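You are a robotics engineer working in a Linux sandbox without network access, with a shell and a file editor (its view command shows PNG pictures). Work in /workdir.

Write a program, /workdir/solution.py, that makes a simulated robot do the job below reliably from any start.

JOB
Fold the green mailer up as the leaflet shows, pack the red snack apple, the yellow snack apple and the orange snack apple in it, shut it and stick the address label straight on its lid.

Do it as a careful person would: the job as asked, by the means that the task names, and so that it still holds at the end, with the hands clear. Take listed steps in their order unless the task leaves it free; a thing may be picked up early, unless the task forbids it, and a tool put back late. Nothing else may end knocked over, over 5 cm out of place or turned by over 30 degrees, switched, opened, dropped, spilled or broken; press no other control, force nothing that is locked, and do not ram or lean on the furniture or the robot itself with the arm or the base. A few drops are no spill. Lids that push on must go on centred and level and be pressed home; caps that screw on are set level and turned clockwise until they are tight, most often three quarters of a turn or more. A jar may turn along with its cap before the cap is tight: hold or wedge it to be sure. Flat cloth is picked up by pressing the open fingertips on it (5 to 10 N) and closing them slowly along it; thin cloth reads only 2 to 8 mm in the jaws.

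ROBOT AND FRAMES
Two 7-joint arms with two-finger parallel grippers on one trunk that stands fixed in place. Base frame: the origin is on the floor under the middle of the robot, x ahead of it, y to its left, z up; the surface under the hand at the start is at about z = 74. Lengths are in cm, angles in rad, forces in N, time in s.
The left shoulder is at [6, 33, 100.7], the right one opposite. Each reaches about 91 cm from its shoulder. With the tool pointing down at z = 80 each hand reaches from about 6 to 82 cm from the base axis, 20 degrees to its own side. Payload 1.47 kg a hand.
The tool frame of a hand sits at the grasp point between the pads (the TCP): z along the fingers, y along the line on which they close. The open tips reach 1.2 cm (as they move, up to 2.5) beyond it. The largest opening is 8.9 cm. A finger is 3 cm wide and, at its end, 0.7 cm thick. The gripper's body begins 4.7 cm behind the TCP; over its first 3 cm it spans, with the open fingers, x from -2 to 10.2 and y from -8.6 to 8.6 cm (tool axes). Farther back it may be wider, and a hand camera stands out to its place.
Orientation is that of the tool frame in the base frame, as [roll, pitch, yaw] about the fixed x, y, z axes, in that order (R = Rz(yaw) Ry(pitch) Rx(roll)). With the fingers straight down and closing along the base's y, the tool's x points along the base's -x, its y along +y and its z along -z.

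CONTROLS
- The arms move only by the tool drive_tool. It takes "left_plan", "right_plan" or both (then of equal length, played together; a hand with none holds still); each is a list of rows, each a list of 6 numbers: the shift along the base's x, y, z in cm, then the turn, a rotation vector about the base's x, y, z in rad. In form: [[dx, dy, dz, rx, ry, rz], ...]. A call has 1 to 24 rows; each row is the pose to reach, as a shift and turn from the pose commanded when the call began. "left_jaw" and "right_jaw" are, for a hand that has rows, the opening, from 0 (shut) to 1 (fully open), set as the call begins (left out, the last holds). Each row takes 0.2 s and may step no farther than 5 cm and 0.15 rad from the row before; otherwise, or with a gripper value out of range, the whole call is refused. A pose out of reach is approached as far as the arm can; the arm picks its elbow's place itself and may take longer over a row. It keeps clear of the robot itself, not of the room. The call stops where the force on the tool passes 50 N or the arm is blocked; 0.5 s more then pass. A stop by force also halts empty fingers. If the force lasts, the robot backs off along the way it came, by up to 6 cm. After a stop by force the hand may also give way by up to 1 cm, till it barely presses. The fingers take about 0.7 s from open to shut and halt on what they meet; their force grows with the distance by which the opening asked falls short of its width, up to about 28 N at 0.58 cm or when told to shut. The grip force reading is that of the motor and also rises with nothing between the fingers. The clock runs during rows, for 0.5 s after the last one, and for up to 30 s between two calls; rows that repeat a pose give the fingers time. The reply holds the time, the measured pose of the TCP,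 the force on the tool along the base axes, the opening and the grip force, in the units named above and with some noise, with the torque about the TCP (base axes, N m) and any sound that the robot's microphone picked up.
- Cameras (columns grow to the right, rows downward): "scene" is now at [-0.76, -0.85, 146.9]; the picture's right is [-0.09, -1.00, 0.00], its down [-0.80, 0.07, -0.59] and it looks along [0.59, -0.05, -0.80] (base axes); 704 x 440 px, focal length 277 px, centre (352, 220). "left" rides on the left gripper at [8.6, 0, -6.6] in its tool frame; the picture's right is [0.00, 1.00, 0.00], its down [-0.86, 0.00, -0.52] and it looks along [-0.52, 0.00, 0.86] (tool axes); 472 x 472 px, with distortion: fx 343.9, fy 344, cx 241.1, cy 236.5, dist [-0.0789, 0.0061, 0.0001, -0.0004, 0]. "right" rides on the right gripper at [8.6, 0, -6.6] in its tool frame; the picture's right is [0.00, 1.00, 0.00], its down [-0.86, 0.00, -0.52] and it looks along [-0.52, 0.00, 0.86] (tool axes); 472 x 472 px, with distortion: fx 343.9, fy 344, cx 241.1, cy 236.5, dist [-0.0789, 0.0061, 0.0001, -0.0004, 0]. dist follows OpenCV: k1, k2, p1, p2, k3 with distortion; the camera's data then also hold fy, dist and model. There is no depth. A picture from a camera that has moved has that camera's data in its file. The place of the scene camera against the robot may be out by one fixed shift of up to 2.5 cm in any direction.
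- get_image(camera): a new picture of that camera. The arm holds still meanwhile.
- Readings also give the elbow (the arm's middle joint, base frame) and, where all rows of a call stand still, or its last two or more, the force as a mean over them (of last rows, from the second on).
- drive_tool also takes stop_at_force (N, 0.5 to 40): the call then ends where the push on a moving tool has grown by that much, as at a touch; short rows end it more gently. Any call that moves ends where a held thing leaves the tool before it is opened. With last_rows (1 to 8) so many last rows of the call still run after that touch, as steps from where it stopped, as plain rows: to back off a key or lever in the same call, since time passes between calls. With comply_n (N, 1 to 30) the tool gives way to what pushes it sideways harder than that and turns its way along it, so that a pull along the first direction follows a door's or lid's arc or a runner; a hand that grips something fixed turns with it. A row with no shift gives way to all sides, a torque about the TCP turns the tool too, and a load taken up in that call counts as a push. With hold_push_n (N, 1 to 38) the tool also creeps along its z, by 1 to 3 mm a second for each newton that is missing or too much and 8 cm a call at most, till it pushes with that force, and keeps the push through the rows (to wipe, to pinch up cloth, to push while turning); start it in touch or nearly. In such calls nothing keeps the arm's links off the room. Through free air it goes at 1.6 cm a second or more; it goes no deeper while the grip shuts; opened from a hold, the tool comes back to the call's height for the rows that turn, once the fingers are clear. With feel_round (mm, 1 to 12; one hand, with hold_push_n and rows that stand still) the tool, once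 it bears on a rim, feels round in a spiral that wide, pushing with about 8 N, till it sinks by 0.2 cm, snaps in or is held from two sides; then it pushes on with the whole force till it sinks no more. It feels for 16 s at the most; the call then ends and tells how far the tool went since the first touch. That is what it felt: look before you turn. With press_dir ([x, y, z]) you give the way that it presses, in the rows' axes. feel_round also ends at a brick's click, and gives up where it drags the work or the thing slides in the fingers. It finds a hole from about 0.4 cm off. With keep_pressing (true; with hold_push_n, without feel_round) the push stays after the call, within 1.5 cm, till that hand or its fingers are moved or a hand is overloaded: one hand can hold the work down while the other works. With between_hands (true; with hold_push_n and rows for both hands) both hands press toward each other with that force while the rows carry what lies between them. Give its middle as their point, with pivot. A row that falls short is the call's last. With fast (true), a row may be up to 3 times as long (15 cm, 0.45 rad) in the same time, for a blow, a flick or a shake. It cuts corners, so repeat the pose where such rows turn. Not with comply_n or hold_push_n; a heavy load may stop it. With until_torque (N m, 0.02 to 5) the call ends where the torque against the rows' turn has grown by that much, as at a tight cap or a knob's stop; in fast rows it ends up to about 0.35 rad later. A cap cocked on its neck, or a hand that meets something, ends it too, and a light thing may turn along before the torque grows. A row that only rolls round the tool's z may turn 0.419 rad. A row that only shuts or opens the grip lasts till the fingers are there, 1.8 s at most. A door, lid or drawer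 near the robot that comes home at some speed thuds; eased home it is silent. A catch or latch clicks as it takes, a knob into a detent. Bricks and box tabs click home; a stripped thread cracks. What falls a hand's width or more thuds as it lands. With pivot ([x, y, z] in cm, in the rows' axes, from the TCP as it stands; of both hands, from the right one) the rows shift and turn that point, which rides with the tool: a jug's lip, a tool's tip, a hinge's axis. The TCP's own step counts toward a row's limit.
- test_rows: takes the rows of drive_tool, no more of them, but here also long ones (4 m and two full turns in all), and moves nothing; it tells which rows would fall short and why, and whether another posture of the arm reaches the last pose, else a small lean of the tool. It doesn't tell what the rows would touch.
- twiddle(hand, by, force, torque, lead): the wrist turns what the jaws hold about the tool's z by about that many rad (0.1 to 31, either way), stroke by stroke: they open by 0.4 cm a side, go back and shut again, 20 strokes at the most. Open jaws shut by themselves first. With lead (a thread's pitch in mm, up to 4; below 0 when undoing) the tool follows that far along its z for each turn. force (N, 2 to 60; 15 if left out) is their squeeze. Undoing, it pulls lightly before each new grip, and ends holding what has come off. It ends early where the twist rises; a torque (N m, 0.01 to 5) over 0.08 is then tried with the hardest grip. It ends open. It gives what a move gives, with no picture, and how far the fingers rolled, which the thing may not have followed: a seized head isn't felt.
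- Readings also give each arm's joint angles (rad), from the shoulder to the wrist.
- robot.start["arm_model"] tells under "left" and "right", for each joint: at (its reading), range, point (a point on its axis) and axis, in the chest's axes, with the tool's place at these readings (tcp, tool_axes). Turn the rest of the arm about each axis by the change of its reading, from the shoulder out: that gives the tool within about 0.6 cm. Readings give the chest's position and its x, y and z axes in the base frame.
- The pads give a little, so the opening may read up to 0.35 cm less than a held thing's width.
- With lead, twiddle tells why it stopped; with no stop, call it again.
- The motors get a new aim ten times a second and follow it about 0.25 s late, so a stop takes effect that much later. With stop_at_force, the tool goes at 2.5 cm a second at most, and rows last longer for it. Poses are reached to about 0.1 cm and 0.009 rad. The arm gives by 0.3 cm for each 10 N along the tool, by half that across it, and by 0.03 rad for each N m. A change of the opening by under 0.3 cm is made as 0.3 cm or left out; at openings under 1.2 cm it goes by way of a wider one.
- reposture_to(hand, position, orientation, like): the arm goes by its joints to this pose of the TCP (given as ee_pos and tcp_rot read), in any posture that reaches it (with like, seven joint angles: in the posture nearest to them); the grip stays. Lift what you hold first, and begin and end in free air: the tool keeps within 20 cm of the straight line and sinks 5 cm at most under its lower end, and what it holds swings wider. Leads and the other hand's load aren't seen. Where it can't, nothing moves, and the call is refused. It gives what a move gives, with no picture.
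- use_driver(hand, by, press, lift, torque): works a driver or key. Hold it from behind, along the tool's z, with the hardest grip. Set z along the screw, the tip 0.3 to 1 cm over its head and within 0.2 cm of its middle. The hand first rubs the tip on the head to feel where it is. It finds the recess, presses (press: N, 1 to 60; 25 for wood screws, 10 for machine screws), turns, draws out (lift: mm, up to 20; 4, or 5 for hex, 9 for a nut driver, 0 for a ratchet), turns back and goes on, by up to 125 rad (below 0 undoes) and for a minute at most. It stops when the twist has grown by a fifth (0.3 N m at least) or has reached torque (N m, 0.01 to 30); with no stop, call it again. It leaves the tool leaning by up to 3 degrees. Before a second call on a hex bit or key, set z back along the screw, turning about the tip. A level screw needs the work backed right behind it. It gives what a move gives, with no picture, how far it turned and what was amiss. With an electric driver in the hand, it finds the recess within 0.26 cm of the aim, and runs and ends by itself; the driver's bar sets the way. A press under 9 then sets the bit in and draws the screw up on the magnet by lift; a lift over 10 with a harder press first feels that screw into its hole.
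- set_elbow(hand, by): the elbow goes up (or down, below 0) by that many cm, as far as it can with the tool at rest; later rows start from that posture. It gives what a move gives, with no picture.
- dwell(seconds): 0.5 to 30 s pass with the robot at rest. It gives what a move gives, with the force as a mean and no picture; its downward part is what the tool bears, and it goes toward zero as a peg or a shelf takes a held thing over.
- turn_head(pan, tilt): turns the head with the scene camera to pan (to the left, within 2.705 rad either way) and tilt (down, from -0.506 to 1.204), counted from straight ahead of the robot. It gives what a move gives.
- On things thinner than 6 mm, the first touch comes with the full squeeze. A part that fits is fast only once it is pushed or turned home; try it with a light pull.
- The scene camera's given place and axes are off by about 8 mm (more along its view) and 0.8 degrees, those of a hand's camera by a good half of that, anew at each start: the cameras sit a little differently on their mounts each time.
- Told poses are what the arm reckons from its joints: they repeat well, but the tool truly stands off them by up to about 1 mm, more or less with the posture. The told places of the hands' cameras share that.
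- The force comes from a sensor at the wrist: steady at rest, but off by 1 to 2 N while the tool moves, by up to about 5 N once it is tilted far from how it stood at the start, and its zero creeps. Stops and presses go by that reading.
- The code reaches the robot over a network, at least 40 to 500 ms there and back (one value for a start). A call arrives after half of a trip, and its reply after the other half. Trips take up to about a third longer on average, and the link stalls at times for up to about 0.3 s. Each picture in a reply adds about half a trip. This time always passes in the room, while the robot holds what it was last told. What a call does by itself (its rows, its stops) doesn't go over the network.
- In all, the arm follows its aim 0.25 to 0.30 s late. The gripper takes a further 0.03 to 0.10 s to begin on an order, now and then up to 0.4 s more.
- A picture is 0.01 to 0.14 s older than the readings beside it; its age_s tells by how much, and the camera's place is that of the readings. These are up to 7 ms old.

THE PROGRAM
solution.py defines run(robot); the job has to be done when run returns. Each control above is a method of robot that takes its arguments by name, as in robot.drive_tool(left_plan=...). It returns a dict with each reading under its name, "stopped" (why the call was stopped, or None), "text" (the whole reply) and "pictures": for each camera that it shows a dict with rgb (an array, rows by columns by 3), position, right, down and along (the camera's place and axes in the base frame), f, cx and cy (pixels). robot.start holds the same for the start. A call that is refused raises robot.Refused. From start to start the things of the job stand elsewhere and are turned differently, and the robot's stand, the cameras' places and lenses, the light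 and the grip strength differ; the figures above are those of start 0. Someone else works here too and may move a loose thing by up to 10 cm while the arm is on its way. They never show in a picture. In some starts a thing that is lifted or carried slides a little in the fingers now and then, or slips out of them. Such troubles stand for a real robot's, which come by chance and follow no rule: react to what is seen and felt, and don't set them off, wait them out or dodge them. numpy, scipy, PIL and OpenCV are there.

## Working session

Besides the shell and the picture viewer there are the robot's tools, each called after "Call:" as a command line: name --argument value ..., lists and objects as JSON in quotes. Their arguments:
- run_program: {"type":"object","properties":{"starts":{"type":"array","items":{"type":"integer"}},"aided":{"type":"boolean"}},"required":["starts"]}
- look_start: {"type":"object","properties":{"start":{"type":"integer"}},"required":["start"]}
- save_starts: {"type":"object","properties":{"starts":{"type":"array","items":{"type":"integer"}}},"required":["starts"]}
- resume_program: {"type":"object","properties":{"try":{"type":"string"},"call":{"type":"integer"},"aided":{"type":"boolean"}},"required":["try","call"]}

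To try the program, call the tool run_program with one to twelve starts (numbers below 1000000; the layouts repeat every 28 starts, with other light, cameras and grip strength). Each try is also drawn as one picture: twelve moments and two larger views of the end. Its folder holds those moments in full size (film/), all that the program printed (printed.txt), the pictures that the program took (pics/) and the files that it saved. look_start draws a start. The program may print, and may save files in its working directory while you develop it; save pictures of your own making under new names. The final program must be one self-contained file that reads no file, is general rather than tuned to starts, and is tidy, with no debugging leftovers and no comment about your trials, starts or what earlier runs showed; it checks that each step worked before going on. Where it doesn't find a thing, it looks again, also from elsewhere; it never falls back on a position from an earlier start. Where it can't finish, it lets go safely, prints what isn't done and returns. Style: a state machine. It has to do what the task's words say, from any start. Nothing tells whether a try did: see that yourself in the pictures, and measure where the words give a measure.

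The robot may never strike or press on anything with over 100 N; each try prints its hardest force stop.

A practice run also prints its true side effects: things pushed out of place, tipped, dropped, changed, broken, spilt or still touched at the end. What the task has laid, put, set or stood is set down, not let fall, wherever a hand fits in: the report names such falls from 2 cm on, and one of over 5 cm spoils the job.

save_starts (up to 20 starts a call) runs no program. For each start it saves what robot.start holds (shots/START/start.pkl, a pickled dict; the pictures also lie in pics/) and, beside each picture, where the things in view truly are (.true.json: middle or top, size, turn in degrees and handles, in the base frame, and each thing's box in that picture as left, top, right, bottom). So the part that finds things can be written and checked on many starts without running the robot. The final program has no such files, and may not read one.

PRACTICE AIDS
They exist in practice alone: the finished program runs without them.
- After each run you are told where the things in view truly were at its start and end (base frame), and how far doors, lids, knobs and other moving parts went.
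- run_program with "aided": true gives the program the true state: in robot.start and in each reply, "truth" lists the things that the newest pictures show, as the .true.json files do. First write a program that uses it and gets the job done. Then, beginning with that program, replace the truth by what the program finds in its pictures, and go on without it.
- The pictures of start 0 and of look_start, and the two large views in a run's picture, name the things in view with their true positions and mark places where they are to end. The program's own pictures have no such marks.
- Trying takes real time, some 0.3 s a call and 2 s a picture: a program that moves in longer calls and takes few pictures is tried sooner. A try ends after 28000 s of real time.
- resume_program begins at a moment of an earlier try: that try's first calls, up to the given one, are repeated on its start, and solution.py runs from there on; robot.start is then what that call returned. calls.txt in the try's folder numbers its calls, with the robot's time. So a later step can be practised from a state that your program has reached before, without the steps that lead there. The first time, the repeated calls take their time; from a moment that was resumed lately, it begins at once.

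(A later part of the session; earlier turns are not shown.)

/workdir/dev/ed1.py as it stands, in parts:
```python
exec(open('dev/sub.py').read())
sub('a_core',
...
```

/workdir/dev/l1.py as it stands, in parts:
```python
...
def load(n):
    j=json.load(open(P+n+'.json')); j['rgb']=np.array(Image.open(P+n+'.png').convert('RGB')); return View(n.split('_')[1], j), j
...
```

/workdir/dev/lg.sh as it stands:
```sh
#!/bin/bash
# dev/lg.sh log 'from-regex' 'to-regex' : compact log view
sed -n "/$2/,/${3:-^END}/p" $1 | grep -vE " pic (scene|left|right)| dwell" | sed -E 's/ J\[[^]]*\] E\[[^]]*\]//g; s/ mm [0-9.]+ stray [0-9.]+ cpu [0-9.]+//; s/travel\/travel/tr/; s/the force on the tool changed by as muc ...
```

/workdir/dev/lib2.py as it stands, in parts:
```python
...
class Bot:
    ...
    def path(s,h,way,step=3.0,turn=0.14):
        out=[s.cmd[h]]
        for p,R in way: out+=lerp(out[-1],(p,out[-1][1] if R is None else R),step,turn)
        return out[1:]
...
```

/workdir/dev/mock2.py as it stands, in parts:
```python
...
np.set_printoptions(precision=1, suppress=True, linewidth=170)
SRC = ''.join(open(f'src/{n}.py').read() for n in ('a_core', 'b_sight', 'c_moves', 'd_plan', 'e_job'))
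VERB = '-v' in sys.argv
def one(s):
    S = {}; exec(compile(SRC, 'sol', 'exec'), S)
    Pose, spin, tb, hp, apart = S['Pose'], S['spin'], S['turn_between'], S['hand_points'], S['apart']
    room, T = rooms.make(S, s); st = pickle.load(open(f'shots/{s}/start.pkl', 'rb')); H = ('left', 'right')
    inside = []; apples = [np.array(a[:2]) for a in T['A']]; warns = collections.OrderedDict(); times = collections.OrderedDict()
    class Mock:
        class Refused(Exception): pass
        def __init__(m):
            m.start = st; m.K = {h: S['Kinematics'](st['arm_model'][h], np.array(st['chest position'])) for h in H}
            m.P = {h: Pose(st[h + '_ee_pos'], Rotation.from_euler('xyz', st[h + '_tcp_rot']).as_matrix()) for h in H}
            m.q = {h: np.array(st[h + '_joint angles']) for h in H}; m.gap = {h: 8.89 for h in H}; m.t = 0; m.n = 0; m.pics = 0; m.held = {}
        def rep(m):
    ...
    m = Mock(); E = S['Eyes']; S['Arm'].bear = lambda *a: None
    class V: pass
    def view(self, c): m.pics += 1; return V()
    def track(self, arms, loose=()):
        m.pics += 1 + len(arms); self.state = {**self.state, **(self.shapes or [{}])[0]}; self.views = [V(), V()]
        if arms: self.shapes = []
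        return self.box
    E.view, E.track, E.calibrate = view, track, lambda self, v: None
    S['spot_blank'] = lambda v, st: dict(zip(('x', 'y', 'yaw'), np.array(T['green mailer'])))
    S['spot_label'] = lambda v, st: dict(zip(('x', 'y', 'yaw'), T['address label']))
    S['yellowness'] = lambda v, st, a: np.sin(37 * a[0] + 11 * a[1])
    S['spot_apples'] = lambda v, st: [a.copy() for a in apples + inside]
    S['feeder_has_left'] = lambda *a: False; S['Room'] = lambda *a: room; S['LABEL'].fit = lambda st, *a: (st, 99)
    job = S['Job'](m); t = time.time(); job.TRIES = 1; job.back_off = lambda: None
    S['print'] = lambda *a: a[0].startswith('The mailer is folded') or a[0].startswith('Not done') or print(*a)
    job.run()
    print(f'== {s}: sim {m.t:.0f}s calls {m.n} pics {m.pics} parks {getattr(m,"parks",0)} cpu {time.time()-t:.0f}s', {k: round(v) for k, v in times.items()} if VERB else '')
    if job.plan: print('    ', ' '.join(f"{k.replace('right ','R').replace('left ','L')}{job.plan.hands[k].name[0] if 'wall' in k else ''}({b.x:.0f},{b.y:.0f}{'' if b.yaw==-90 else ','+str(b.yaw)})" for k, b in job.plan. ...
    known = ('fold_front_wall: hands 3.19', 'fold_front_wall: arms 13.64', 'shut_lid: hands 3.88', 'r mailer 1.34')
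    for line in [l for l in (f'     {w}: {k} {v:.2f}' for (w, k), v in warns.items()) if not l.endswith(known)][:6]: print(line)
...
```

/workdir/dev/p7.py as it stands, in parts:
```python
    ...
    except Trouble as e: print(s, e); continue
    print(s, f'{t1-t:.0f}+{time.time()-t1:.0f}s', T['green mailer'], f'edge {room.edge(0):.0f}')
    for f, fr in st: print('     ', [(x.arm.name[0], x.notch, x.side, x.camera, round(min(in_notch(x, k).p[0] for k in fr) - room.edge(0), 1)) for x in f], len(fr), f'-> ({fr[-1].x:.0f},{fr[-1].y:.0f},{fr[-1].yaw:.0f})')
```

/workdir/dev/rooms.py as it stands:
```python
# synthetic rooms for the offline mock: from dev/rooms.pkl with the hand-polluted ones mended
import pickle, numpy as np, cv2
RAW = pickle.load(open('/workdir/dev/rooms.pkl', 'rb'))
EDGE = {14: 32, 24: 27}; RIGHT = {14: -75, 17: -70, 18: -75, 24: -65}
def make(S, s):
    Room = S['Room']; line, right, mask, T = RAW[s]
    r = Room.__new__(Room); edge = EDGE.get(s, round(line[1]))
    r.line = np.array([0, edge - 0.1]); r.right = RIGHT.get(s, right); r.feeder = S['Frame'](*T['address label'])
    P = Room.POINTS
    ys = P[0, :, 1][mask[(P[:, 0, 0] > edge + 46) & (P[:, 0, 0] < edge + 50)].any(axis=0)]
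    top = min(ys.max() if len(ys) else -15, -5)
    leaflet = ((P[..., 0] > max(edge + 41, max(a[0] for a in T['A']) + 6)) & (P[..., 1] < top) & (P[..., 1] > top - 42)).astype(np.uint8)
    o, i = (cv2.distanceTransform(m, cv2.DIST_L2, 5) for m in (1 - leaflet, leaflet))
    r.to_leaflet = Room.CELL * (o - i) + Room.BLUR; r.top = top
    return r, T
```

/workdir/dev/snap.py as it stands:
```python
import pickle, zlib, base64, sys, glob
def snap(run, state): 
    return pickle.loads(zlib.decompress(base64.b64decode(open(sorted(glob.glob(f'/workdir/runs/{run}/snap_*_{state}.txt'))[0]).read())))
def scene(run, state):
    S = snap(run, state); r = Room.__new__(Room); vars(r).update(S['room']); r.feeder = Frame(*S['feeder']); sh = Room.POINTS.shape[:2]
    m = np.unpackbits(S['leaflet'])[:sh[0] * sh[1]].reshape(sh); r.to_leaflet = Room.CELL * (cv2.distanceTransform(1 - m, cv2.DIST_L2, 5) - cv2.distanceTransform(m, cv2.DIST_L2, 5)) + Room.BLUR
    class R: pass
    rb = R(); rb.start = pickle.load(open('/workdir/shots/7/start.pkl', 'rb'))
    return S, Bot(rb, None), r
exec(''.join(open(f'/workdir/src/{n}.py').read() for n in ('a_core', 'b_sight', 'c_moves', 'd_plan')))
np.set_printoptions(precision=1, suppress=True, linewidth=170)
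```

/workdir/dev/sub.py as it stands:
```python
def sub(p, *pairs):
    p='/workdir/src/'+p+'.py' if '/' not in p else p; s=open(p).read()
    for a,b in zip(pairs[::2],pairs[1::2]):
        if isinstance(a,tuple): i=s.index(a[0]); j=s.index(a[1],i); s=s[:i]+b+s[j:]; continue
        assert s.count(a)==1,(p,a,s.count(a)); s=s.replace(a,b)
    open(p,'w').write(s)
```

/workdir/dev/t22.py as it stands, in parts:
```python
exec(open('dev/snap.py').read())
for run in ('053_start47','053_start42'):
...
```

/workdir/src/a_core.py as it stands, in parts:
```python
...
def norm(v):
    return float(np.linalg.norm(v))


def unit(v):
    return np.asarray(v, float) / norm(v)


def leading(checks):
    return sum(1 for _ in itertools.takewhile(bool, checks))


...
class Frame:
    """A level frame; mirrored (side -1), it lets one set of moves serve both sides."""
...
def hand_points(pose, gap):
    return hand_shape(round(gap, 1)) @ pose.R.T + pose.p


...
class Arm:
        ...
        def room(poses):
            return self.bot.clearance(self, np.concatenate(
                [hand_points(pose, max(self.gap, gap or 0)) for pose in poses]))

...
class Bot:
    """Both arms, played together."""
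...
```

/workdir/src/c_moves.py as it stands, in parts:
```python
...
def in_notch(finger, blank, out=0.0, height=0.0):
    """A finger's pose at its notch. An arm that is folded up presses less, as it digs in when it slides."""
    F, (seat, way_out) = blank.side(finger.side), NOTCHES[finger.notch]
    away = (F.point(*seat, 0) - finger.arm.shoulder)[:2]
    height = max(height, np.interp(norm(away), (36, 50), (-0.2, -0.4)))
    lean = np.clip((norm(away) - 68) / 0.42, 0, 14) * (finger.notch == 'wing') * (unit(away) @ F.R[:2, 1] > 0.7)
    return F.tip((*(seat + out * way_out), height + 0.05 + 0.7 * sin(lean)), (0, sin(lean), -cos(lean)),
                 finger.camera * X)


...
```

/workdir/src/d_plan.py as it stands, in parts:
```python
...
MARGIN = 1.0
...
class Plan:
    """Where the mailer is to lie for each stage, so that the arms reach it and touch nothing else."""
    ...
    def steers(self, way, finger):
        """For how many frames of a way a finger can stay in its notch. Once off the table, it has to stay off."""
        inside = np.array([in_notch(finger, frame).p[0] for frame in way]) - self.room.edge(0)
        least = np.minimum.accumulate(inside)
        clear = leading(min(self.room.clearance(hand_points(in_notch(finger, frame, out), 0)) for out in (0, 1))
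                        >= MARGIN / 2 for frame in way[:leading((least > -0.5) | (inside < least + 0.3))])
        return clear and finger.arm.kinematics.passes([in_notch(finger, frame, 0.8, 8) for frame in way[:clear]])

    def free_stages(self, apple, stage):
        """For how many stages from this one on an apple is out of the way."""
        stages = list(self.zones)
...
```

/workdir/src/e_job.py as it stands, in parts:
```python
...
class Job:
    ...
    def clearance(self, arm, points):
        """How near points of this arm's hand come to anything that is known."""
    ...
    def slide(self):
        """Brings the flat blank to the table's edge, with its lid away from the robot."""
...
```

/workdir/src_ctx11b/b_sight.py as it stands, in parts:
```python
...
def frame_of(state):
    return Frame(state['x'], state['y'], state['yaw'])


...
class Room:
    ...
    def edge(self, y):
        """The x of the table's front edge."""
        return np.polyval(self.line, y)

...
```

```bash
cd /workdir; cat > dev/p8.py <<'EOF'
import sys, time, pickle; sys.path.insert(0, 'dev')
import rooms, numpy as np
exec(''.join(open(f'src/{n}.py').read() for n in ('a_core', 'b_sight', 'c_moves', 'd_plan')))
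class R: pass
for s in map(int, sys.argv[1:]):
    r = R(); r.start = pickle.load(open(f'shots/{s}/start.pkl', 'rb')); bot = Bot(r, None); room, T = rooms.make(globals(), s)
    t = time.time(); p = Plan(bot, room); t1 = time.time()
    try: st = p.slide(Frame(*T['green mailer']))
    except Trouble as e: print(s, e); continue
    out = []
    for f, fr in st:
        for x in f:
            d = np.array([norm((in_notch(x, k).p - x.arm.shoulder)[:2]) for k in fr]); px = np.array([in_notch(x, k).p[0] for k in fr]) - room.edge(0)
            dd = np.diff(d); m = (dd > 0.2) & (px[:-1] > -1)
            out.append(f"{x.arm.name[0]}{x.camera:+d} {d[0]:.0f}>{d.min():.0f}>{d[-1]:.0f}" + (f" OUT@{d[:-1][m].min():.0f}({dd[m & (d[:-1] < 42)].sum():.1f})" if m.any() and d[:-1][m].min() < 46 else ''))
        out.append('|')
    print(s, f'{time.time()-t1:.0f}s', ' '.join(out), flush=True)
EOF
(python3 dev/p8.py $(seq 0 2 27) > /tmp/a0.txt 2>&1 & python3 dev/p8.py $(seq 1 2 27) > /tmp/a1.txt 2>&1; wait); cat /tmp/a0.txt /tmp/a1.txt | sort -n
```

```text
0 0s r+1 48>48>52 l-1 65>50>50 |
1 0s r+1 60>56>56 l-1 72>56>56 |
2 0s r+1 56>46>46 l-1 59>48>48 |
3 2s l-1 47>47>63 r-1 45>34>34 | l-1 43>43>69 OUT@43(0.0) r+1 64>34>34 |
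4 0s r+1 62>55>55 l-1 71>57>57 |
5 0s r+1 56>51>51 l-1 61>51>51 |
6 1s l-1 66>65>70 r+1 47>40>40 | r+1 61>47>47 l-1 59>47>47 |
7 0s r+1 56>51>51 l-1 62>51>51 |
8 0s r+1 63>56>56 l-1 60>56>56 |
9 0s r+1 64>61>61 l-1 66>61>61 |
10 2s l-1 49>40>60 OUT@40(2.1) r-1 62>36>36 | l-1 41>41>68 OUT@41(1.5) r-1 68>36>36 |
11 0s r+1 69>56>56 l-1 56>56>56 |
12 0s r+1 61>51>51 l-1 74>51>51 |
13 0s r+1 67>56>56 l-1 56>56>56 |
14 0s r+1 58>49>49 l-1 65>54>54 |
15 0s r+1 64>61>61 l-1 70>61>61 |
16 0s r+1 58>50>50 l-1 69>53>53 |
17 0s r+1 60>50>50 l-1 60>53>53 |
18 6s l-1 61>55>59 r+1 50>42>46 OUT@42(0.0) | r+1 36>36>57 OUT@36(6.7) l-1 54>48>54 | r+1 39>39>59 OUT@39(3.2) l-1 65>47>47 |
19 0s r+1 69>56>56 l-1 67>56>56 |
20 0s r+1 57>47>47 l-1 57>47>47 |
21 0s r+1 56>51>51 l-1 55>51>51 |
22 0s r+1 47>47>47 l-1 56>47>47 |
23 0s r+1 55>55>56 l-1 68>56>56 |
24 0s r+1 63>47>47 l-1 49>47>47 |
25 0s r+1 67>51>51 l-1 50>50>51 |
26 0s r+1 58>56>56 l-1 61>56>56 |
27 0s r+1 67>56>56 l-1 64>56>56 |
```

```bash
cd /workdir; ls runs/050_start18 runs/051_start46 runs/053_start74 | grep -E 'slide|:'; cat > dev/p9.py <<'EOF'
import sys, time
exec(open('dev/snap.py').read())
for run in sys.argv[1:]:
    S, bot, room = scene(run, 'slide')
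    p = Plan(bot, room); st = S['state'] if 'state' in S else None
    b = frame_of(st); t = time.time()
    try: strokes = p.slide(b)
    except Trouble as e: print(run, e, f'{time.time()-t:.0f}s'); continue
    print(run, f'{time.time()-t:.0f}s', f'({b.x:.0f},{b.y:.0f},{b.yaw:.0f}) edge {room.edge(0):.0f} feeder ({room.feeder.x:.0f},{room.feeder.y:.0f})')
    for f, fr in strokes:
        print('   ->', f'({fr[-1].x:.0f},{fr[-1].y:.0f},{fr[-1].yaw:.0f})', len(fr))
        for x in f:
            d = np.array([norm((in_notch(x, k).p - x.arm.shoulder)[:2]) for k in fr])
            c = [unit((in_notch(x, k).p - x.arm.shoulder)[:2]) @ k.R[:2, 1] for k in fr]
            print('       ', x.arm.name[0], x.notch, x.side, x.camera, ' '.join(f'{v:.0f}' for v in d), '| cosY', f'{c[0]:.2f} {c[len(c)//2]:.2f} {c[-1]:.2f}')
EOF
python3 -c "
exec(open('dev/snap.py').read()); print(snap('053_start74','slide').keys())"; python3 dev/p9.py 050_start18 051_start46 053_start74
```

```text
runs/050_start18:
snap_017_slide.txt
snap_019_slide.txt
runs/051_start46:
snap_017_slide.txt
runs/053_start74:
snap_017_slide.txt
snap_077_slide.txt
snap_100_slide.txt
snap_123_slide.txt
dict_keys(['state', 'call', 'model', 'eyes', 'room', 'leaflet', 'feeder', 'holder', 'hold_at', 'apples', 'packed', 'labelled', 'pinch', 'aims'])Traceback (most recent call last):
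  File "/workdir/dev/p9.py", line 6, in <module>
    b = frame_of(st); t = time.time()
  File "<string>", line 633, in frame_of
TypeError: string indices must be integers, not 'str'
```

```bash
cd /workdir; sed -i "s/st = S\['state'\] if 'state' in S else None/st = S['model']/" dev/p9.py; python3 dev/p9.py 050_start18 051_start46 053_start74; grep -n "PLAN\|== slide\|TROUBLE" runs/050_start18/log.txt runs/051_start46/log.txt | cut -c1-250
```

```text
runs/050_start18/log.txt:20:PLAN edge [ 0.   31.95] right -75.0 feeder [41.86 11.35 74.  ] -102.63767709378205 (41.8, 11.5, 81.5, -102.0, 0) [(37.6, -45.4, 76.5), (52.5, -40.3, 76.6), (54.7, -51.9, 76.6)] {'back wall': ('r', 40, -22, -90), 'front wal
runs/050_start18/log.txt:21:== slide call 17 t=43 apples [[37.8, -45.4], [37.1, 60.4], [37.1, 60.4], [37.1, 60.4], [37.1, 60.4], [37.1, 60.4], [52.5, -40.3], [54.8, -52.1]]
runs/050_start18/log.txt:23:TROUBLE slide there is no room to turn the blank
runs/050_start18/log.txt:26:== slide call 19 t=43 apples [[37.8, -45.4], [37.1, 60.4], [37.1, 60.4], [37.1, 60.4], [37.1, 60.4], [37.1, 60.4], [52.5, -40.3], [54.8, -52.1]]
runs/050_start18/log.txt:164:TROUBLE front wall the left arm fell short
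runs/050_start18/log.txt:197:TROUBLE front wall the left arm fell short
runs/050_start18/log.txt:228:TROUBLE front wall the left arm fell short
runs/051_start46/log.txt:20:PLAN edge [-0.01 32.41] right -74.25 feeder [42.07 11.23 74.  ] -102.04974011839519 (41.8, 11.5, 81.5, -102.0, 0) [(37.7, -45.4, 76.5), (52.5, -40.2, 76.6), (54.8, -51.9, 76.6)] {'back wall': ('r', 41, -22, -90), 'front wa
runs/051_start46/log.txt:21:== slide call 17 t=39 apples [[38.2, -45.4], [52.9, -40.2], [55.2, -51.9]]
runs/051_start46/log.txt:168:TROUBLE front wall stopped in row 10 (right hand): the force on the tool passed its limit at 50 N (the readings are from after the stop); the commanded pose is now the measured oneTraceback (most recent call last):
  File "/workdir/dev/p9.py", line 6, in <module>
    b = frame_of(st); t = time.time()
  File "<string>", line 633, in frame_of
KeyError: 'x'
```

```bash
cd /workdir; python3 -c "
exec(open('dev/snap.py').read()); S=snap('053_start74','slide'); print(S['model'], S['eyes'].keys() if hasattr(S['eyes'],'keys') else S['eyes'])" | cut -c1-600; sed -n 1,60p dev/log.py
```

```text
{'left': {'at': [0.28571, 0.17383, 0.36914, 1.58528, -0.06266, 1.39539, -2.48011], 'range': [[-3.05433, 3.05433], [-2.02458, 2.05949], [-3.05433, 3.05433], [-0.05236, 3.15905], [-3.05433, 3.05433], [-1.65806, 3.10669], [-3.05433, 3.05433]], 'point': [[6.0, 33.0, 0.0], [6.0, 33.0, 0.0], [10.86, 31.57, 28.86], [14.96, 28.39, 28.01], [42.95, 7.25, 29.61], [42.95, 7.25, 29.61], [48.94, 2.59, 19.9]], 'axis': [[0.0, 0.0, -1.0], [0.2818, 0.9595, 0.0], [-0.166, 0.0488, -0.9849], [0.6038, 0.7947, -0.0624], [-0.7772, 0.6043, 0.1756], [0.6137, 0.7895, -0.0008], [0.0013, 0.0, 1.0]], 'slides': [False, Fals


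# ---- dev logger (not part of the final program)
import pickle, traceback, time, base64, zlib
np.set_printoptions(precision=2, suppress=True, linewidth=200)
SHORT = lambda n: n[13:].replace('right ', 'R').replace('left ', 'L').replace(' wall', '').replace('wall ', '').replace(' ear', 'E').replace('lid wing', 'wing').replace(' flap', '')
def KEY(k): return k if isinstance(k, str) else ('R' if k[1] > 0 else 'L') + k[0].replace(' ear', 'E')
LOG = open('log.txt', 'w', buffering=1)
def log(*a): print(*a, file=LOG)
SNAP = None
class Dev:
    def __init__(s, robot):
        s.r = robot; s.start = dict(robot.start); s.Refused = robot.Refused; s.n = 0; s.job = None; s.truth = {}; s.t = 0; s.pics = []
        if SNAP: s.start['arm_model'] = SNAP['model']; s.n = SNAP['call']
    def __getattr__(s, name):
        f = getattr(s.r, name)
        def call(**kw):
            names = [x.name for x in traceback.extract_stack() if x.name not in ('<module>', 'run', 'play', 'move', '<lambda>', 'call', 'wrapped', 'together', 'traced', '<listcomp>', '_run_code', '_run_module_as_main', 'run_path', '_run_module_code', 'g', 'ask')]
            where = '/'.join(names[-3:])
            try: rep = f(**kw)
            except s.Refused as e: log('  REFUSED', where, str(e)[:200]); raise
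            s.n += 1; s.t = rep.get('time', s.t)
            for t in rep.get('truth', []) if rep.get('pictures') else []:
                if 'now' in t: s.truth[SHORT(t['name'])] = t['now']
                if t['name'] == 'green mailer': s.truth['M'] = (*t['centre'], t['yaw'], t['tilt'])
                if t['name'] == 'snack apple': s.truth.setdefault('A', set()).add(tuple(t['centre']))
                if t['name'] == 'address label': s.truth['L'] = (*t['centre'], t['yaw'], t['tilt'])
            if name == 'get_image':
                p = rep['pictures'][kw['camera']]; s.pics.append((s.n, kw['camera'], int(np.asarray(p['rgb']).astype(np.int64).sum())))
                heard = rep['text'].partition('heard:')[2].split('\n')[0]
                log(f'  {s.n} {s.t:.0f}s ' + (f'HEARD {heard}' if heard else f'pic {kw["camera"]} {where}')); return rep
            F = s.job.eyes.box if s.job and 'x' in s.job.eyes.state else Frame(0, 0, 0); out = []
            for h in ('left', 'right'):
                if h + '_plan' in kw or kw.get('hand') == h or np.linalg.norm(rep[h + '_wrist_force']) > 4:
                    P = Pose(rep[h + '_ee_pos'], Rotation.from_euler('xyz', rep[h + '_tcp_rot']).as_matrix()); g = rep[h + '_finger_gap']
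                    out.append(f"{h[0].upper() if h + '_plan' in kw else h[0]} {F.local(P.back(-tip_reach(g)).p)} F{np.round(np.array(rep[h + '_wrist_force']) @ F.R).astype(int)} g{g}" + f" J{np.round(rep[h + '_joint angles'], 1)} E{np.round(rep[h + '_elbow']).astype(int)}")
            heard = rep['text'].partition('heard:')[2].split('\n')[0]
            log(f'  {s.n} {s.t:.0f}s {where if name == "drive_tool" else name}', *out, *(['STOP', rep['stopped'][:90]] if rep.get('stopped') else []), *(['HEARD', heard] if heard else []))
            return rep
        return call
def instrument(job, dev):
    tracks = []
    def traced(name):
        f = getattr(job.eyes, name)
        def g(*a, **kw):
            before = dict(job.eyes.state); t0 = time.process_time()
            if name != 'calibrate': dev.truth = {}
            try: return f(*a, **kw)
            finally:
                st, T = job.eyes.state, dev.truth; M = T.get('M')
                hinges = ' '.join(f"{KEY(k)}={st[k]:.0f}" + (f"/{T[KEY(k)]:.0f}" if KEY(k) in T else '') for k in MAILER.panels if abs(st[k]) > 1.5 or abs(T.get(KEY(k), 0)) > 1.5)
                err = f"err {frame_of(st).local(M[:3]).round(2)} {signed(M[3] - st['yaw']):.1f} tilt {M[4]}" if M else ''
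                mm = f'mm {job.eyes.mismatch(st):.3f} stray {job.eyes.stray(st):.3f}' if job.eyes.views else ''
                log(f"SEE {dev.n} ({st['x']:.2f},{st['y']:.2f},{st['yaw']:.1f}) {err} {mm} cpu {time.process_time() - t0:.1f} | {hinges}", *([sorted(T['A'])] if 'A' in T and job.packed else []))
                tracks.append(dict(call=dev.n, before=before, after=dict(st), truth=dict(T), args=list(a[1:]), pics=dev.pics[-len(job.eyes.views):] if name != 'calibrate' else list(dev.pics)))
                pickle.dump(tracks, open('tracks.pkl', 'wb'))
        setattr(job.eyes, name, g)
    traced('track'); traced('calibrate')
    fit0 = LABEL.fit
    def label_fit(state, spreads, views, *a):
```

```bash
cd /workdir; sed -i "s/st = S\['model'\]/st = S['eyes']/" dev/p9.py; python3 dev/p9.py 051_start46 053_start74; W=210 dev/lg.sh runs/051_start46/log.txt '== slide' '== back wall' | grep -v ' pic ' | cut -c1-230 | head -50
```

```text
051_start46 10s (70,-12,82) edge 32 feeder (42,11)
   -> (52,-26,124) 36
        l wing 1 -1 61 61 61 60 60 60 60 60 60 60 60 60 60 60 60 60 60 60 60 61 61 61 61 61 61 61 61 61 61 61 61 61 61 62 62 62 | cosY -0.92 -0.73 0.12
        r wing -1 1 50 49 48 47 46 46 45 44 43 42 41 40 40 39 38 37 37 36 35 35 34 34 34 35 36 37 37 38 39 40 40 41 42 43 43 44 | cosY -0.95 -1.00 -0.66
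   -> (45,-23,192) 24
        r tuck -1 1 35 36 37 38 39 40 41 42 43 44 45 46 47 48 49 50 51 51 52 53 54 54 55 56 | cosY -0.49 0.03 0.43
        l flap 1 -1 59 58 57 57 56 55 55 54 54 53 53 53 53 53 53 53 53 54 54 55 55 56 56 57 | cosY -0.21 0.59 0.99
   -> (41,-22,270) 34
        r tuck 1 1 38 39 40 41 42 43 44 45 46 47 48 49 50 51 52 52 53 54 55 55 56 56 57 58 58 58 59 59 59 59 59 59 59 60 | cosY 0.62 0.98 1.00
        l flap -1 -1 71 70 69 68 66 65 64 63 62 61 60 59 58 58 57 56 55 55 54 54 54 53 53 53 53 53 53 52 51 50 50 49 48 47 | cosY 0.80 0.92 0.59
053_start74 5s (70,-12,82) edge 32 feeder (42,11)
   -> (54,-20,130) 20
        l wing 1 -1 61 61 60 60 59 59 59 59 58 58 58 58 58 58 59 59 60 59 59 60 | cosY -0.93 -0.52 0.17
        r wing -1 1 50 50 50 50 50 49 48 47 47 46 46 46 46 46 46 46 46 46 46 47 | cosY -0.94 -0.97 -0.68
   -> (47,-18,199) 24
        r tuck -1 1 37 38 39 41 42 43 44 45 46 47 48 49 50 51 52 53 53 54 55 56 57 57 58 59 | cosY -0.54 -0.01 0.41
        l flap 1 -1 56 55 54 53 53 52 51 51 51 50 50 50 50 50 50 50 51 51 52 52 53 53 54 55 | cosY -0.17 0.64 1.00
   -> (40,-22,270) 25
        r tuck 1 1 41 42 43 44 45 46 47 48 49 50 51 52 53 53 54 54 54 55 56 56 57 58 58 59 59 | cosY 0.59 0.91 1.00
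        l flap -1 -1 67 66 65 64 63 62 61 60 59 58 57 55 54 54 53 52 50 50 49 48 47 47 47 47 47 | cosY 0.81 1.00 0.58
== slide call 17 t=39 apples [[38.2, -45.4], [52.9, -40.2], [55.2, -51.9]]
 20 90s pick/tr R [-41.15 9.38 13.76] F[-1 0 0] g8.88
 22 91s clear_way/pick/take_apple R [-41.58 9.69 8.72] F[0 0 0] g8.88
 23 94s clear_way/pick/take_apple R [-41.65 9.71 2.71] F[0 0 0] g8.88
 24 96s pick/take_apple/grip R [-41.58 9.71 1.8 ] F[0 0 0] g5.49
 25 97s clear_way/pick/take_apple R [-41.68 9.82 12.74] F[0 0 0] g5.43
 26 99s park/tr R [-52.52 9.31 10.82] F[0 0 0] g5.43
 27 101s clear_way/park/set_apple_down R [-52.67 9.31 4.27] F[0 0 0] g5.43
 28 103s clear_way/park/set_apple_down R [-52.68 9.28 1.92] F[-1 0 0] g5.43 STOP stopped in row 8 (right hand): 
 29 104s park/set_apple_down/grip R [-52.68 9.28 2.55] F[-1 0 0] g7.96
 30 105s clear_way/park/set_apple_down R [-52.59 9.4 9.9 ] F[0 0 0] g8.0
 31 106s slide/clear_way/park R [-52.61 9.3 13.47] F[0 0 0] g8.0
 32 108s pick/tr R [-37.15 27.15 13.8 ] F[-1 0 0] g8.88
 34 109s clear_way/pick/take_apple R [-37.35 27.54 8.72] F[0 0 0] g8.88
 35 112s clear_way/pick/take_apple R [-37.33 27.55 2.79] F[-1 0 0] g8.88
 36 114s pick/take_apple/grip R [-37.32 27.51 1.74] F[-1 0 1] g5.2
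 37 116s clear_way/pick/take_apple R [-37.36 27.56 12.74] F[-1 0 -1] g5.16
 38 118s park/tr R [-54.6 23.23 10.64] F[0 0 0] g5.12
 39 119s clear_way/park/set_apple_down R [-54.48 23.19 4.19] F[0 0 0] g5.12
 40 121s clear_way/park/set_apple_down R [-54.55 23.24 1.71] F[-1 0 0] g5.12 STOP stopped in row 8 (right hand): 
 41 122s park/set_apple_down/grip R [-54.54 23.24 2.28] F[-1 0 0] g7.6
 42 124s clear_way/park/set_apple_down R [-54.64 23.28 9.74] F[-1 0 0] g7.6
 43 124s slide/clear_way/park R [-54.58 23.18 13.2 ] F[-1 0 0] g7.6
 44 127s pick/tr R [-30.04 13.33 13.74] F[-1 0 0] g8.88
 46 129s clear_way/pick/take_apple R [-30.29 13.55 8.73] F[0 0 0] g8.88
 47 132s clear_way/pick/take_apple R [-30.32 13.52 2.75] F[-1 0 0] g8.88
 48 134s pick/take_apple/grip R [-30.28 13.49 1.78] F[-1 0 0] g5.32
 49 136s clear_way/pick/take_apple R [-30.24 13.55 12.74] F[0 0 -1] g5.32
 50 138s park/tr R [-47.58 1.88 10.83] F[-1 0 -1] g5.32
 51 140s clear_way/park/set_apple_down R [-47.62 1.94 4.3 ] F[0 0 0] g5.32
 52 142s clear_way/park/set_apple_down R [-47.63 1.92 1.8 ] F[0 0 0] g5.32 STOP stopped in row 8 (right hand): 
 53 143s park/set_apple_down/grip R [-47.63 1.92 2.4 ] F[0 0 0] g7.8
 54 145s clear_way/park/set_apple_down R [-47.61 2.04 9.79] F[-1 0 0] g7.8
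 55 146s slide/clear_way/park R [-47.59 1.98 13.21] F[-1 0 0] g7.8
 56 150s stand_aside/tr R [-29.95 29.38 39.21] F[0 0 0] g7.8
 58 154s approach/poise_at_notches/travel L [14.83 13.68 9. ] F[0 0 -1] g0.0 R [-14.82 13.68 9.01] F[-1 0 0] g0.0
SEE 61 (70.07,-12.25,82.1) err [-0.15 0.05 0.1 ] -0.1 tilt 0 | 
 62 156s slide/steer_blank L [14.86 13.69 2.05] F[0 0 0] g0.0 R [-14.86 13.76 2.04] F[-1 0 0] g0.0
 63 157s slide/steer_blank L [14.77 13.71 0.19] F[0 0 0] g0.0 R [-14.85 13.71 0.24] F[-1 0 0] g0.0
 64 159s slide/steer_blank L [13.03 13.18 -0.04] F[3 1 6] g0.0 R [-13.05 13.16 0. ] F[-5 2 8] g0.0
 65 165s slide/steer_blank L [-8.58 28.4 -0.03] F[3 -3 6] g0.0 R [-34.24 26.23 0. ] F[2 8 14] g0.0
 66 168s slide/steer_blank L [-15.21 34.21 -0.02] F[4 -2 7] g0.0 R [-34.68 17.18 0.01] F[-3 6 11] g0.0
 67 169s slide/steer_blank L [-14.19 35.89 0.09] F[0 0 -1] g0.0 R [-36.31 16.15 0.14] F[0 0 0] g0.0
 68 170s slide/steer_blank L [-14.16 35.84 9.11] F[0 0 0] g0.0 R [-36.36 16.17 9.08] F[0 0 0] g0.0
SEE 71 (52.22,-26.23,123.8) err [-0.02 -0.08 0.2 ] -0.8 tilt 0 | 
 72 175s stand_aside/tr L [61.76 -23.05 38.56] F[0 0 0] g0.0
 73 177s stand_aside/tr R [-1.26 19.22 38.59] F[0 0 0] g0.0
 74 181s approach/poise_at_notches/travel L [18.11 -7.79 8.99] F[0 0 -1] g0.0 R [-11.35 25.91 9.06] F[0 0 1] g0.0
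SEE 77 (52.29,-26.13,123.7) err [-0.07 0.03 0.2 ] -0.7 tilt 0 | 
 78 182s slide/steer_blank L [18.09 -7.78 2.06] F[0 0 0] g0.0 R [-11.36 25.87 2.07] F[0 0 1] g0.0
```

```bash
cd /workdir; cp -r src src_ctx12a; python3 - <<'EOF'
exec(open('dev/sub.py').read())
sub('d_plan', '''        """For how many frames of a way a finger can stay in its notch. Once off the table, it has to stay off."""
        inside = np.array([in_notch(finger, frame).p[0] for frame in way]) - self.room.edge(0)
        least = np.minimum.accumulate(inside)
        clear = leading(min(self.room.clearance(hand_points(in_notch(finger, frame, out), 0)) for out in (0, 1))
                        >= MARGIN / 2 for frame in way[:leading((least > -0.5) | (inside < least + 0.3))])
''', '''        """For how many frames of a way a finger can stay in its notch. Once off the table, it has to stay off.
        And it must not slide away from its shoulder while the arm is folded up, as it would dig in."""
        track = np.array([in_notch(finger, frame).p[:2] for frame in way])
        inside, reach = track[:, 0] - self.room.edge(0), np.linalg.norm(track - finger.arm.shoulder[:2], axis=1)
        least = np.minimum.accumulate(inside)
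        glides = ((least > -0.5) | (inside < least + 0.3)) & ((reach > 39) | (np.diff(reach, prepend=reach[0]) < 0.3))
        clear = leading(min(self.room.clearance(hand_points(in_notch(finger, frame, out), 0)) for out in (0, 1))
                        >= MARGIN / 2 for frame in way[:leading(glides)])
''')
EOF
(python3 dev/p9.py 051_start46 053_start74 > /tmp/a0.txt 2>&1 & python3 dev/p8.py 18 10 3 6 > /tmp/a1.txt 2>&1; wait); cat /tmp/a0.txt /tmp/a1.txt
```

```text
051_start46 there is no room to turn the blank 26s
053_start74 there is no room to turn the blank 16s
18 there is no room to turn the blank
10 2s l-1 49>40>60 OUT@40(2.1) r-1 62>36>36 | l-1 41>41>68 OUT@41(1.5) r-1 68>36>36 |
3 2s l-1 47>47>63 r-1 45>34>34 | l-1 43>43>69 OUT@43(0.0) r+1 64>34>34 |
6 1s l-1 66>65>70 r+1 47>40>40 | r+1 61>47>47 l-1 59>47>47 |
```

```bash
cd /workdir; cp src_ctx12a/d_plan.py src/d_plan.py; python3 - <<'EOF'
exec(open('dev/sub.py').read())
sub('c_moves', '''    """A finger's pose at its notch. An arm that is folded up presses less, as it digs in when it slides."""''',
 '''    """A finger's pose at its notch. That of a folded-up arm only skims the table, as it would dig in."""''',
 "np.interp(norm(away), (36, 50), (-0.2, -0.4))", "np.interp(norm(away), (38, 42), (0.0, -0.4))")
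EOF
cat dev/res.sh; ls runs/054_start74 | head -30; dev/res.sh runs/054_start74/snap_150_slide.txt "STOP_AT=('back wall',)"
```

```text
#!/bin/bash
# dev/res.sh snapfile [python line] : builds a solution that resumes from that snapshot
cd /workdir; echo "SNAP = pickle.loads(zlib.decompress(base64.b64decode('$(cat $1)')))" > dev/r.py; echo "$2" >> dev/r.py; dev/b.sh dev/log.py dev/r.py
calls.txt
film
film.png
log.txt
pics
printed.txt
snap_081_slide.txt
snap_150_slide.txt
snap_173_slide.txt
snap_195_slide.txt
snap_211_back_wall.txt
solution.py
tracks.pkl
2476 solution.py
20:45:13
```

Call:
resume_program --try "054_start74" --call 150 --aided true

```text
start 74: the program ran to its end; ended at 429 s after 61 calls; force stops 2, the hardest at 50 N; side effects: none; picture: runs/057_start74/film.png
truly, at the start (base frame, cm): green mailer middle [70.0, -12.4, 74.1], turned 82.0 degrees; snack apple middle [37.7, -45.4, 76.5], turned 63.0 degrees; green mailer inside top [69.6, -12.4, 74.3], turned 82.0 degrees; snack apple middle [54.8, -51.9, 76.6], turned -42.0 degrees; snack apple middle [52.5, -40.2, 76.6], turned 176.0 degrees; address label middle [41.8, 11.5, 81.5], turned -102.0 degrees; label feeder middle [45.0, 10.8, 77.7], turned -102.0 degrees; green mailer right lid wing middle [53.3, 1.9, 74.1], turned to 0.0 degrees (shut 90.0, open 0.0); green mailer tuck flap middle [42.9, -8.5, 74.1], turned to -0.0 degrees (shut 90.0, open 0.0); green mailer lid middle [51.7, -9.8, 74.1], turned to -0.0 degrees (shut 90.0, open 0.0); green mailer right back ear middle [62.7, 1.4, 74.1], turned to 0.0 degrees (shut 90.0, open 0.0); green mailer back wall middle [60.8, -11.1, 74.1], turned to -0.0 degrees (shut 90.0, open 0.0); green mailer right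 outer wall middle [72.0, 1.2, 74.1], turned to -0.0 degrees (shut 90.0, open 0.0); green mailer right wall top middle [72.5, 5.0, 74.1], turned to 0.0 degrees (shut 90.0, open 0.0); green mailer left lid wing middle [50.0, -21.4, 74.1], turned to 0.0 degrees (shut 90.0, open 0.0); green mailer right inner wall middle [73.1, 8.7, 74.1], turned to 0.0 degrees (shut 90.0, open 0.0)
truly, at the end (base frame, cm): green mailer middle [40.0, -22.0, 74.2], turned -90.0 degrees; snack apple middle [38.9, -57.4, 76.5], turned 47.0 degrees; green mailer inside top [40.4, -22.0, 74.3], turned -90.0 degrees; snack apple middle [55.0, -57.2, 76.6], turned -47.0 degrees; snack apple middle [47.1, -59.5, 76.6], turned 92.0 degrees; address label middle [41.8, 11.5, 81.5], turned -102.0 degrees; green mailer left back ear middle [49.3, -9.4, 74.2], turned to 0.0 degrees (shut 90.0, open 0.0); green mailer right back ear middle [49.2, -34.6, 74.2], turned to 0.0 degrees (shut 90.0, open 0.0); green mailer left lid wing middle [58.6, -10.3, 74.2], turned to 0.0 degrees (shut 90.0, open 0.0); green mailer right lid wing middle [58.6, -33.8, 74.2], turned to 0.0 degrees (shut 90.0, open 0.0); green mailer left outer wall middle [40.1, -8.2, 74.2], turned to 0.0 degrees (shut 90.0, open 0.0); green mailer right outer wall middle [40.0, -35.8, 74.2], turned to 0.0 degrees (shut 90.0, open 0.0); green mailer left wall top middle [40.1, -4.4, 74.2], turned to 0.0 degrees (shut 90.0, open 0.0); green mailer right wall top middle [40.0, -39.6, 74.2], turned to -0.1 degrees (shut 90.0, open 0.0); green mailer left inner wall middle [40.1, -0.7, 74.2], turned to 0.0 degrees (shut 90.0, open 0.0); green mailer right inner wall middle [40.0, -43.3, 74.2], turned to 0.1 degrees (shut 90.0, open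 0.0)
truly, parts that move: green mailer right lid wing turns from 90 (shut) to 0 (open) degrees: 0 at the start, -0.1 to 0 on the way, 0 at the end; green mailer tuck flap turns from 90 (shut) to 0 (open) degrees: -0 at the start, -0 to -0 on the way, 0 at the end; green mailer lid turns from 90 (shut) to 0 (open) degrees: -0 at the start, -0 to 0.2 on the way, 0 at the end; green mailer right back ear turns from 90 (shut) to 0 (open) degrees: 0 at the start, 0 to 0.1 on the way, 0 at the end; green mailer back wall turns from 90 (shut) to 0 (open) degrees: -0 at the start, -0.1 to -0 on the way, -0 at the end; green mailer right outer wall turns from 90 (shut) to 0 (open) degrees: -0 at the start, -0 to 0.1 on the way, 0 at the end; green mailer right wall top turns from 90 (shut) to 0 (open) degrees: 0 at the start, -0.4 to 0 on the way, -0.1 at the end; green mailer left lid wing turns from 90 (shut) to 0 (open) degrees: 0 at the start, 0 to 0.1 on the way, 0 at the end
slide: stopped in row 11 (right hand): the force on the tool passed its limit at 50 N (the readings are from after the stop); the commanded pose is now the measured one
slide: stopped in row 4 (right hand): the force on the tool passed its limit at 50 N (the readings are from after the stop); the commanded pose is now the measured one
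The mailer is folded, packed, shut and labelled.
```

```bash
cd /workdir; grep -v ' pic ' runs/057_start74/log.txt | cut -c1-260 | head -70
```

```text
== slide call 150 t=0 apples [[55.0, -57.5], [39.0, -57.5], [47.0, -59.5]]
  153 343s approach/poise_at_notches/travel L [-14.79  13.72   9.47] F[-1  0  1] g0.0 J[ 0.7  0.9  0.   1.1 -0.   0.9 -1.6] E[ 25  15 115] R [14.85 13.66  9.05] F[0 0 0] g0.0 J[-0.9 -0.3  0.8  2.6  0.3  0.8  1.9] E[  6 -27 130]
  154 344s dwell
SEE 157 (40.65,-18.76,226.2) err [ 0.06 -0.01  0.2 ] -0.2 tilt 0 mm 0.074 stray 0.000 cpu 0.2 | 
  158 347s slide/steer_blank L [-14.79  13.71   2.31] F[0 1 0] g0.0 J[ 0.7  1.   0.   1.1 -0.   0.8 -1.6] E[ 26  15 112] R [14.82 13.69  2.01] F[0 0 0] g0.0 J[-1.  -0.   0.8  2.7  0.   0.5  2.1] E[ 11 -33 130]
  159 349s slide/steer_blank L [-14.82  13.67   0.42] F[0 0 0] g0.0 J[ 0.7  1.   0.   1.1 -0.   0.7 -1.6] E[ 27  15 111] R [14.87 13.69  0.17] F[0 0 0] g0.0 J[-1.   0.1  0.8  2.7 -0.1  0.4  2.3] E[ 12 -36 130]
  160 351s slide/steer_blank L [-13.01  13.25   0.03] F[-3  0  4] g0.0 J[ 0.7  1.   0.   1.2 -0.1  0.7 -1.5] E[ 26  14 112] R [12.87 13.21  0.04] F[0 0 0] g0.0 J[-1.   0.1  0.8  2.7 -0.2  0.4  2.4] E[ 13 -36 130]
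  161 353s slide/steer_blank L [-11.61   7.35   0.22] F[ 0 -1  3] g0.0 J[ 0.8  1.  -0.   1.2  0.   1.  -1.3] E[ 25  13 113] R [12.49 15.29  0.04] F[0 0 0] g0.0 J[-1.   0.2  0.9  2.6 -0.3  0.4  2.1] E[ 14 -39 129] STOP stopped in row 11 (right hand): the force 
TROUBLE slide stopped in row 11 (right hand): the force on the tool passed its limit at 50 N (the readings are from after the stop); the commanded pose is now the measured one
  162 355s back_off/grip L [-11.79   7.43   0.25] F[-1  1  2] g3.0 J[ 0.8  1.  -0.   1.2  0.   1.  -1.2] E[ 25  14 113]
  163 356s back_off L [-11.8    7.33  14.08] F[0 0 0] g3.0 J[ 0.8  0.8 -0.   1.   0.   1.3 -1.2] E[ 24  15 117]
  164 358s back_off/grip R [12.47 15.35  0.14] F[ 0 -1  7] g3.07 J[-1.1  0.2  0.9  2.6 -0.3  0.4  2.1] E[ 14 -39 129]
  165 359s back_off R [12.52 15.25 13.95] F[0 0 0] g3.0 J[-1.  -0.4  0.8  2.5  0.3  0.9  1.6] E[  5 -25 129]
  166 364s stand_aside/travel/travel L [-38.62 -41.86  38.49] F[0 0 0] g3.0 J[ 0.4 -0.5 -0.4  2.  -0.2  1.7  0.1] E[ -4  39 128]
  167 365s dwell
  168 368s stand_aside/travel/travel R [16.46 10.65 38.47] F[0 0 0] g3.0 J[-0.5 -0.5  0.2  2.   0.1  1.7 -0.3] E[ -2 -27 129]
SEE 169 (36.99,-20.41,243.6) err [0.16 0.09 0.2 ] 0.4 tilt 0 mm 0.035 stray 0.000 cpu 0.1 | 
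  170 372s lookout/travel/travel R [18.03 -2.96 16.94] F[0 0 0] g0.0 J[-0.9 -1.2  0.6  2.8  0.6  1.5  1.3] E[ -8 -11 114]
SEE 172 (37.03,-20.57,243.9) err [ 0.04 -0.01  0.2 ] 0.1 tilt 0 mm 0.168 stray 0.000 cpu 0.1 | 
  173 376s stand_aside/travel/travel R [15.68  7.63 38.53] F[0 0 0] g0.0 J[-0.5 -0.5  0.2  2.   0.1  1.7 -0.3] E[ -3 -27 129]
== slide call 173 t=376 apples [[55.0, -57.5], [39.0, -57.5], [47.0, -59.5]]
  176 381s approach/poise_at_notches/travel L [-14.82  13.58   9.12] F[-1  0  0] g0.0 J[ 0.7  0.9  0.   1.1 -0.   1.2 -1.3] E[ 25  16 116] R [14.8  13.64  9.01] F[0 0 0] g0.0 J[-1.  -0.2  0.8  2.5  0.2  0.7  1.7] E[  8 -29 130]
SEE 179 (37.04,-20.53,243.8) err [ 0.08 -0.    0.2 ] 0.2 tilt 0 mm 0.071 stray 0.000 cpu 0.2 | 
  180 384s slide/steer_blank L [-14.8   13.57   2.01] F[0 0 0] g0.0 J[ 0.7  0.9  0.   1.2 -0.   1.  -1.3] E[ 26  15 114] R [14.87 13.59  1.98] F[0 0 0] g0.0 J[-1.   0.1  0.8  2.6 -0.1  0.5  1.9] E[ 12 -36 130]
  181 386s slide/steer_blank L [-14.81  13.6    0.19] F[0 0 0] g0.0 J[ 0.7  1.   0.   1.2 -0.   1.  -1.3] E[ 26  15 113] R [14.85 13.61  0.17] F[0 0 0] g0.0 J[-1.   0.2  0.8  2.6 -0.3  0.4  2. ] E[ 14 -38 129]
  182 388s slide/steer_blank L [-12.95  13.2   -0.07] F[-3  0  6] g0.0 J[ 0.8  1.   0.   1.2 -0.   1.  -1.2] E[ 26  14 113] R [12.93 13.15  0.03] F[1 0 2] g0.0 J[-1.   0.2  0.8  2.6 -0.3  0.4  2.1] E[ 14 -38 129]
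  183 389s slide/steer_blank L [-14.11  12.2   -0.05] F[-2 -1  3] g0.0 J[ 0.7  0.9  0.   1.2 -0.   1.  -1.1] E[ 25  15 114] R [11.48 15.1  -0.02] F[ 0 -1  2] g0.0 J[-0.9  0.3  0.8  2.5 -0.4  0.5  2.1] E[ 16 -40 128] STOP stopped in row 4 (right hand): the forc
TROUBLE slide stopped in row 4 (right hand): the force on the tool passed its limit at 50 N (the readings are from after the stop); the commanded pose is now the measured one
  184 390s back_off/grip L [-13.95  12.36   0.08] F[0 0 5] g3.04 J[ 0.7  0.9  0.   1.2 -0.   1.  -1.1] E[ 26  15 114]
  185 392s back_off L [-14.01  12.32  13.88] F[0 0 0] g3.0 J[ 0.7  0.8  0.   1.1 -0.   1.3 -1.1] E[ 24  17 118]
  186 393s back_off/grip R [11.48 15.26  0.17] F[0 0 5] g3.04 J[-0.9  0.3  0.8  2.5 -0.4  0.5  2.1] E[ 16 -40 128]
  187 396s back_off R [11.53 15.15 13.87] F[0 0 0] g3.0 J[-1.  -0.2  0.8  2.4  0.2  0.9  1.6] E[  7 -28 130]
  188 400s stand_aside/travel/travel L [-52.46 -25.72  38.53] F[-1  0  0] g3.0 J[ 0.3 -0.5 -0.3  2.  -0.2  1.7  0. ] E[ -4  38 128]
  189 404s stand_aside/travel/travel R [15.76  7.8  38.54] F[0 0 0] g3.0 J[-0.6 -0.5  0.3  2.   0.1  1.7 -0.3] E[ -2 -26 128]
SEE 190 (37.49,-20.76,249.9) err [0.13 0.06 0.2 ] 0.1 tilt 0 mm 0.030 stray 0.000 cpu 0.1 | 
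  191 408s lookout/travel/travel R [18.06 -2.95 16.96] F[0 0 0] g0.0 J[-0.9 -1.1  0.6  2.8  0.5  1.4  1.2] E[ -7 -12 118]
SEE 193 (37.53,-20.95,250.2) err [-0.04 -0.04  0.2 ] -0.2 tilt 0 mm 0.160 stray 0.000 cpu 0.2 | 
  194 412s stand_aside/travel/travel R [16.22  5.4  38.59] F[0 0 0] g0.0 J[-0.5 -0.5  0.2  2.   0.1  1.7 -0.3] E[ -3 -27 129]
== slide call 194 t=412 apples [[55.0, -57.5], [39.0, -57.5], [47.0, -59.5]]
  197 416s approach/poise_at_notches/travel L [-14.67  13.76   8.93] F[0 0 0] g0.0 J[ 0.7  0.8  0.1  1.2 -0.1  1.1 -1.2] E[ 25  17 117] R [14.87 13.71  9.03] F[0 0 0] g0.0 J[-0.9 -0.1  0.8  2.5  0.1  0.7  1.7] E[ 10 -32 130]
  198 417s dwell
SEE 201 (37.56,-20.88,250.2) err [ 0.04 -0.05  0.2 ] -0.2 tilt 0 mm 0.061 stray 0.000 cpu 0.2 | 
  202 419s slide/steer_blank L [-14.82  13.69   1.97] F[0 0 0] g0.0 J[ 0.7  0.9  0.1  1.3 -0.1  1.  -1.1] E[ 26  16 115] R [14.76 13.68  1.99] F[0 0 0] g0.0 J[-1.   0.2  0.8  2.5 -0.2  0.5  1.9] E[ 14 -38 129]
  203 421s slide/steer_blank L [-14.84  13.71   0.16] F[0 0 0] g0.0 J[ 0.7  0.9  0.1  1.3 -0.1  1.  -1.1] E[ 26  16 114] R [14.81 13.65  0.17] F[0 0 0] g0.0 J[-0.9  0.2  0.7  2.5 -0.3  0.5  2. ] E[ 15 -40 128]
  204 423s slide/steer_blank L [-12.93  13.35  -0.07] F[-3  2  5] g0.0 J[ 0.7  0.9  0.1  1.2 -0.1  1.  -1.1] E[ 26  15 114] R [12.98 13.25  0.  ] F[3 1 6] g0.0 J[-0.9  0.2  0.7  2.5 -0.4  0.5  2.1] E[ 16 -39 128]
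  205 425s slide/steer_blank L [-16.23  10.79  -0.08] F[1 2 6] g0.0 J[ 0.7  0.8  0.   1.5 -0.   0.9 -0.8] E[ 25  17 117] R [ 8.04 19.41 -0.01] F[ 6 -4 12] g0.0 J[-0.8  0.5  0.7  2.2 -0.5  0.6  1.9] E[ 21 -42 125]
  206 426s slide/steer_blank L [-18.36  10.52   0.09] F[0 0 0] g0.0 J[ 0.7  0.8  0.   1.5 -0.   0.8 -0.9] E[ 24  18 118] R [ 9.49 20.57  0.16] F[0 0 0] g0.0 J[-0.8  0.5  0.7  2.2 -0.5  0.6  1.9] E[ 21 -43 125]
  207 429s slide/steer_blank L [-18.31  10.5    8.91] F[0 0 0] g0.0 J[ 0.7  0.6 -0.   1.5  0.   1.  -0.9] E[ 22  19 121] R [ 9.47 20.55  9.08] F[0 0 0] g0.0 J[-0.9  0.3  0.8  2.2 -0.3  0.8  1.7] E[ 16 -39 128]
SEE 210 (40.03,-21.93,270.0) err [ 0.07 -0.03  0.2 ] -0.0 tilt 0 mm 0.064 stray 0.000 cpu 0.2 | 
== back wall call 210 t=429 apples [[55.0, -57.5], [39.0, -57.5], [47.0, -59.5]]
END 211 428.6
```

```bash
cd /workdir; sed -i 's/np.interp(norm(away), (38, 42), (0.0, -0.4))/np.interp(norm(away), (40, 43), (0.1, -0.4))/' src/c_moves.py; dev/res.sh runs/054_start74/snap_150_slide.txt "STOP_AT=('back wall',)"
```

```text
2476 solution.py
20:49:10
```

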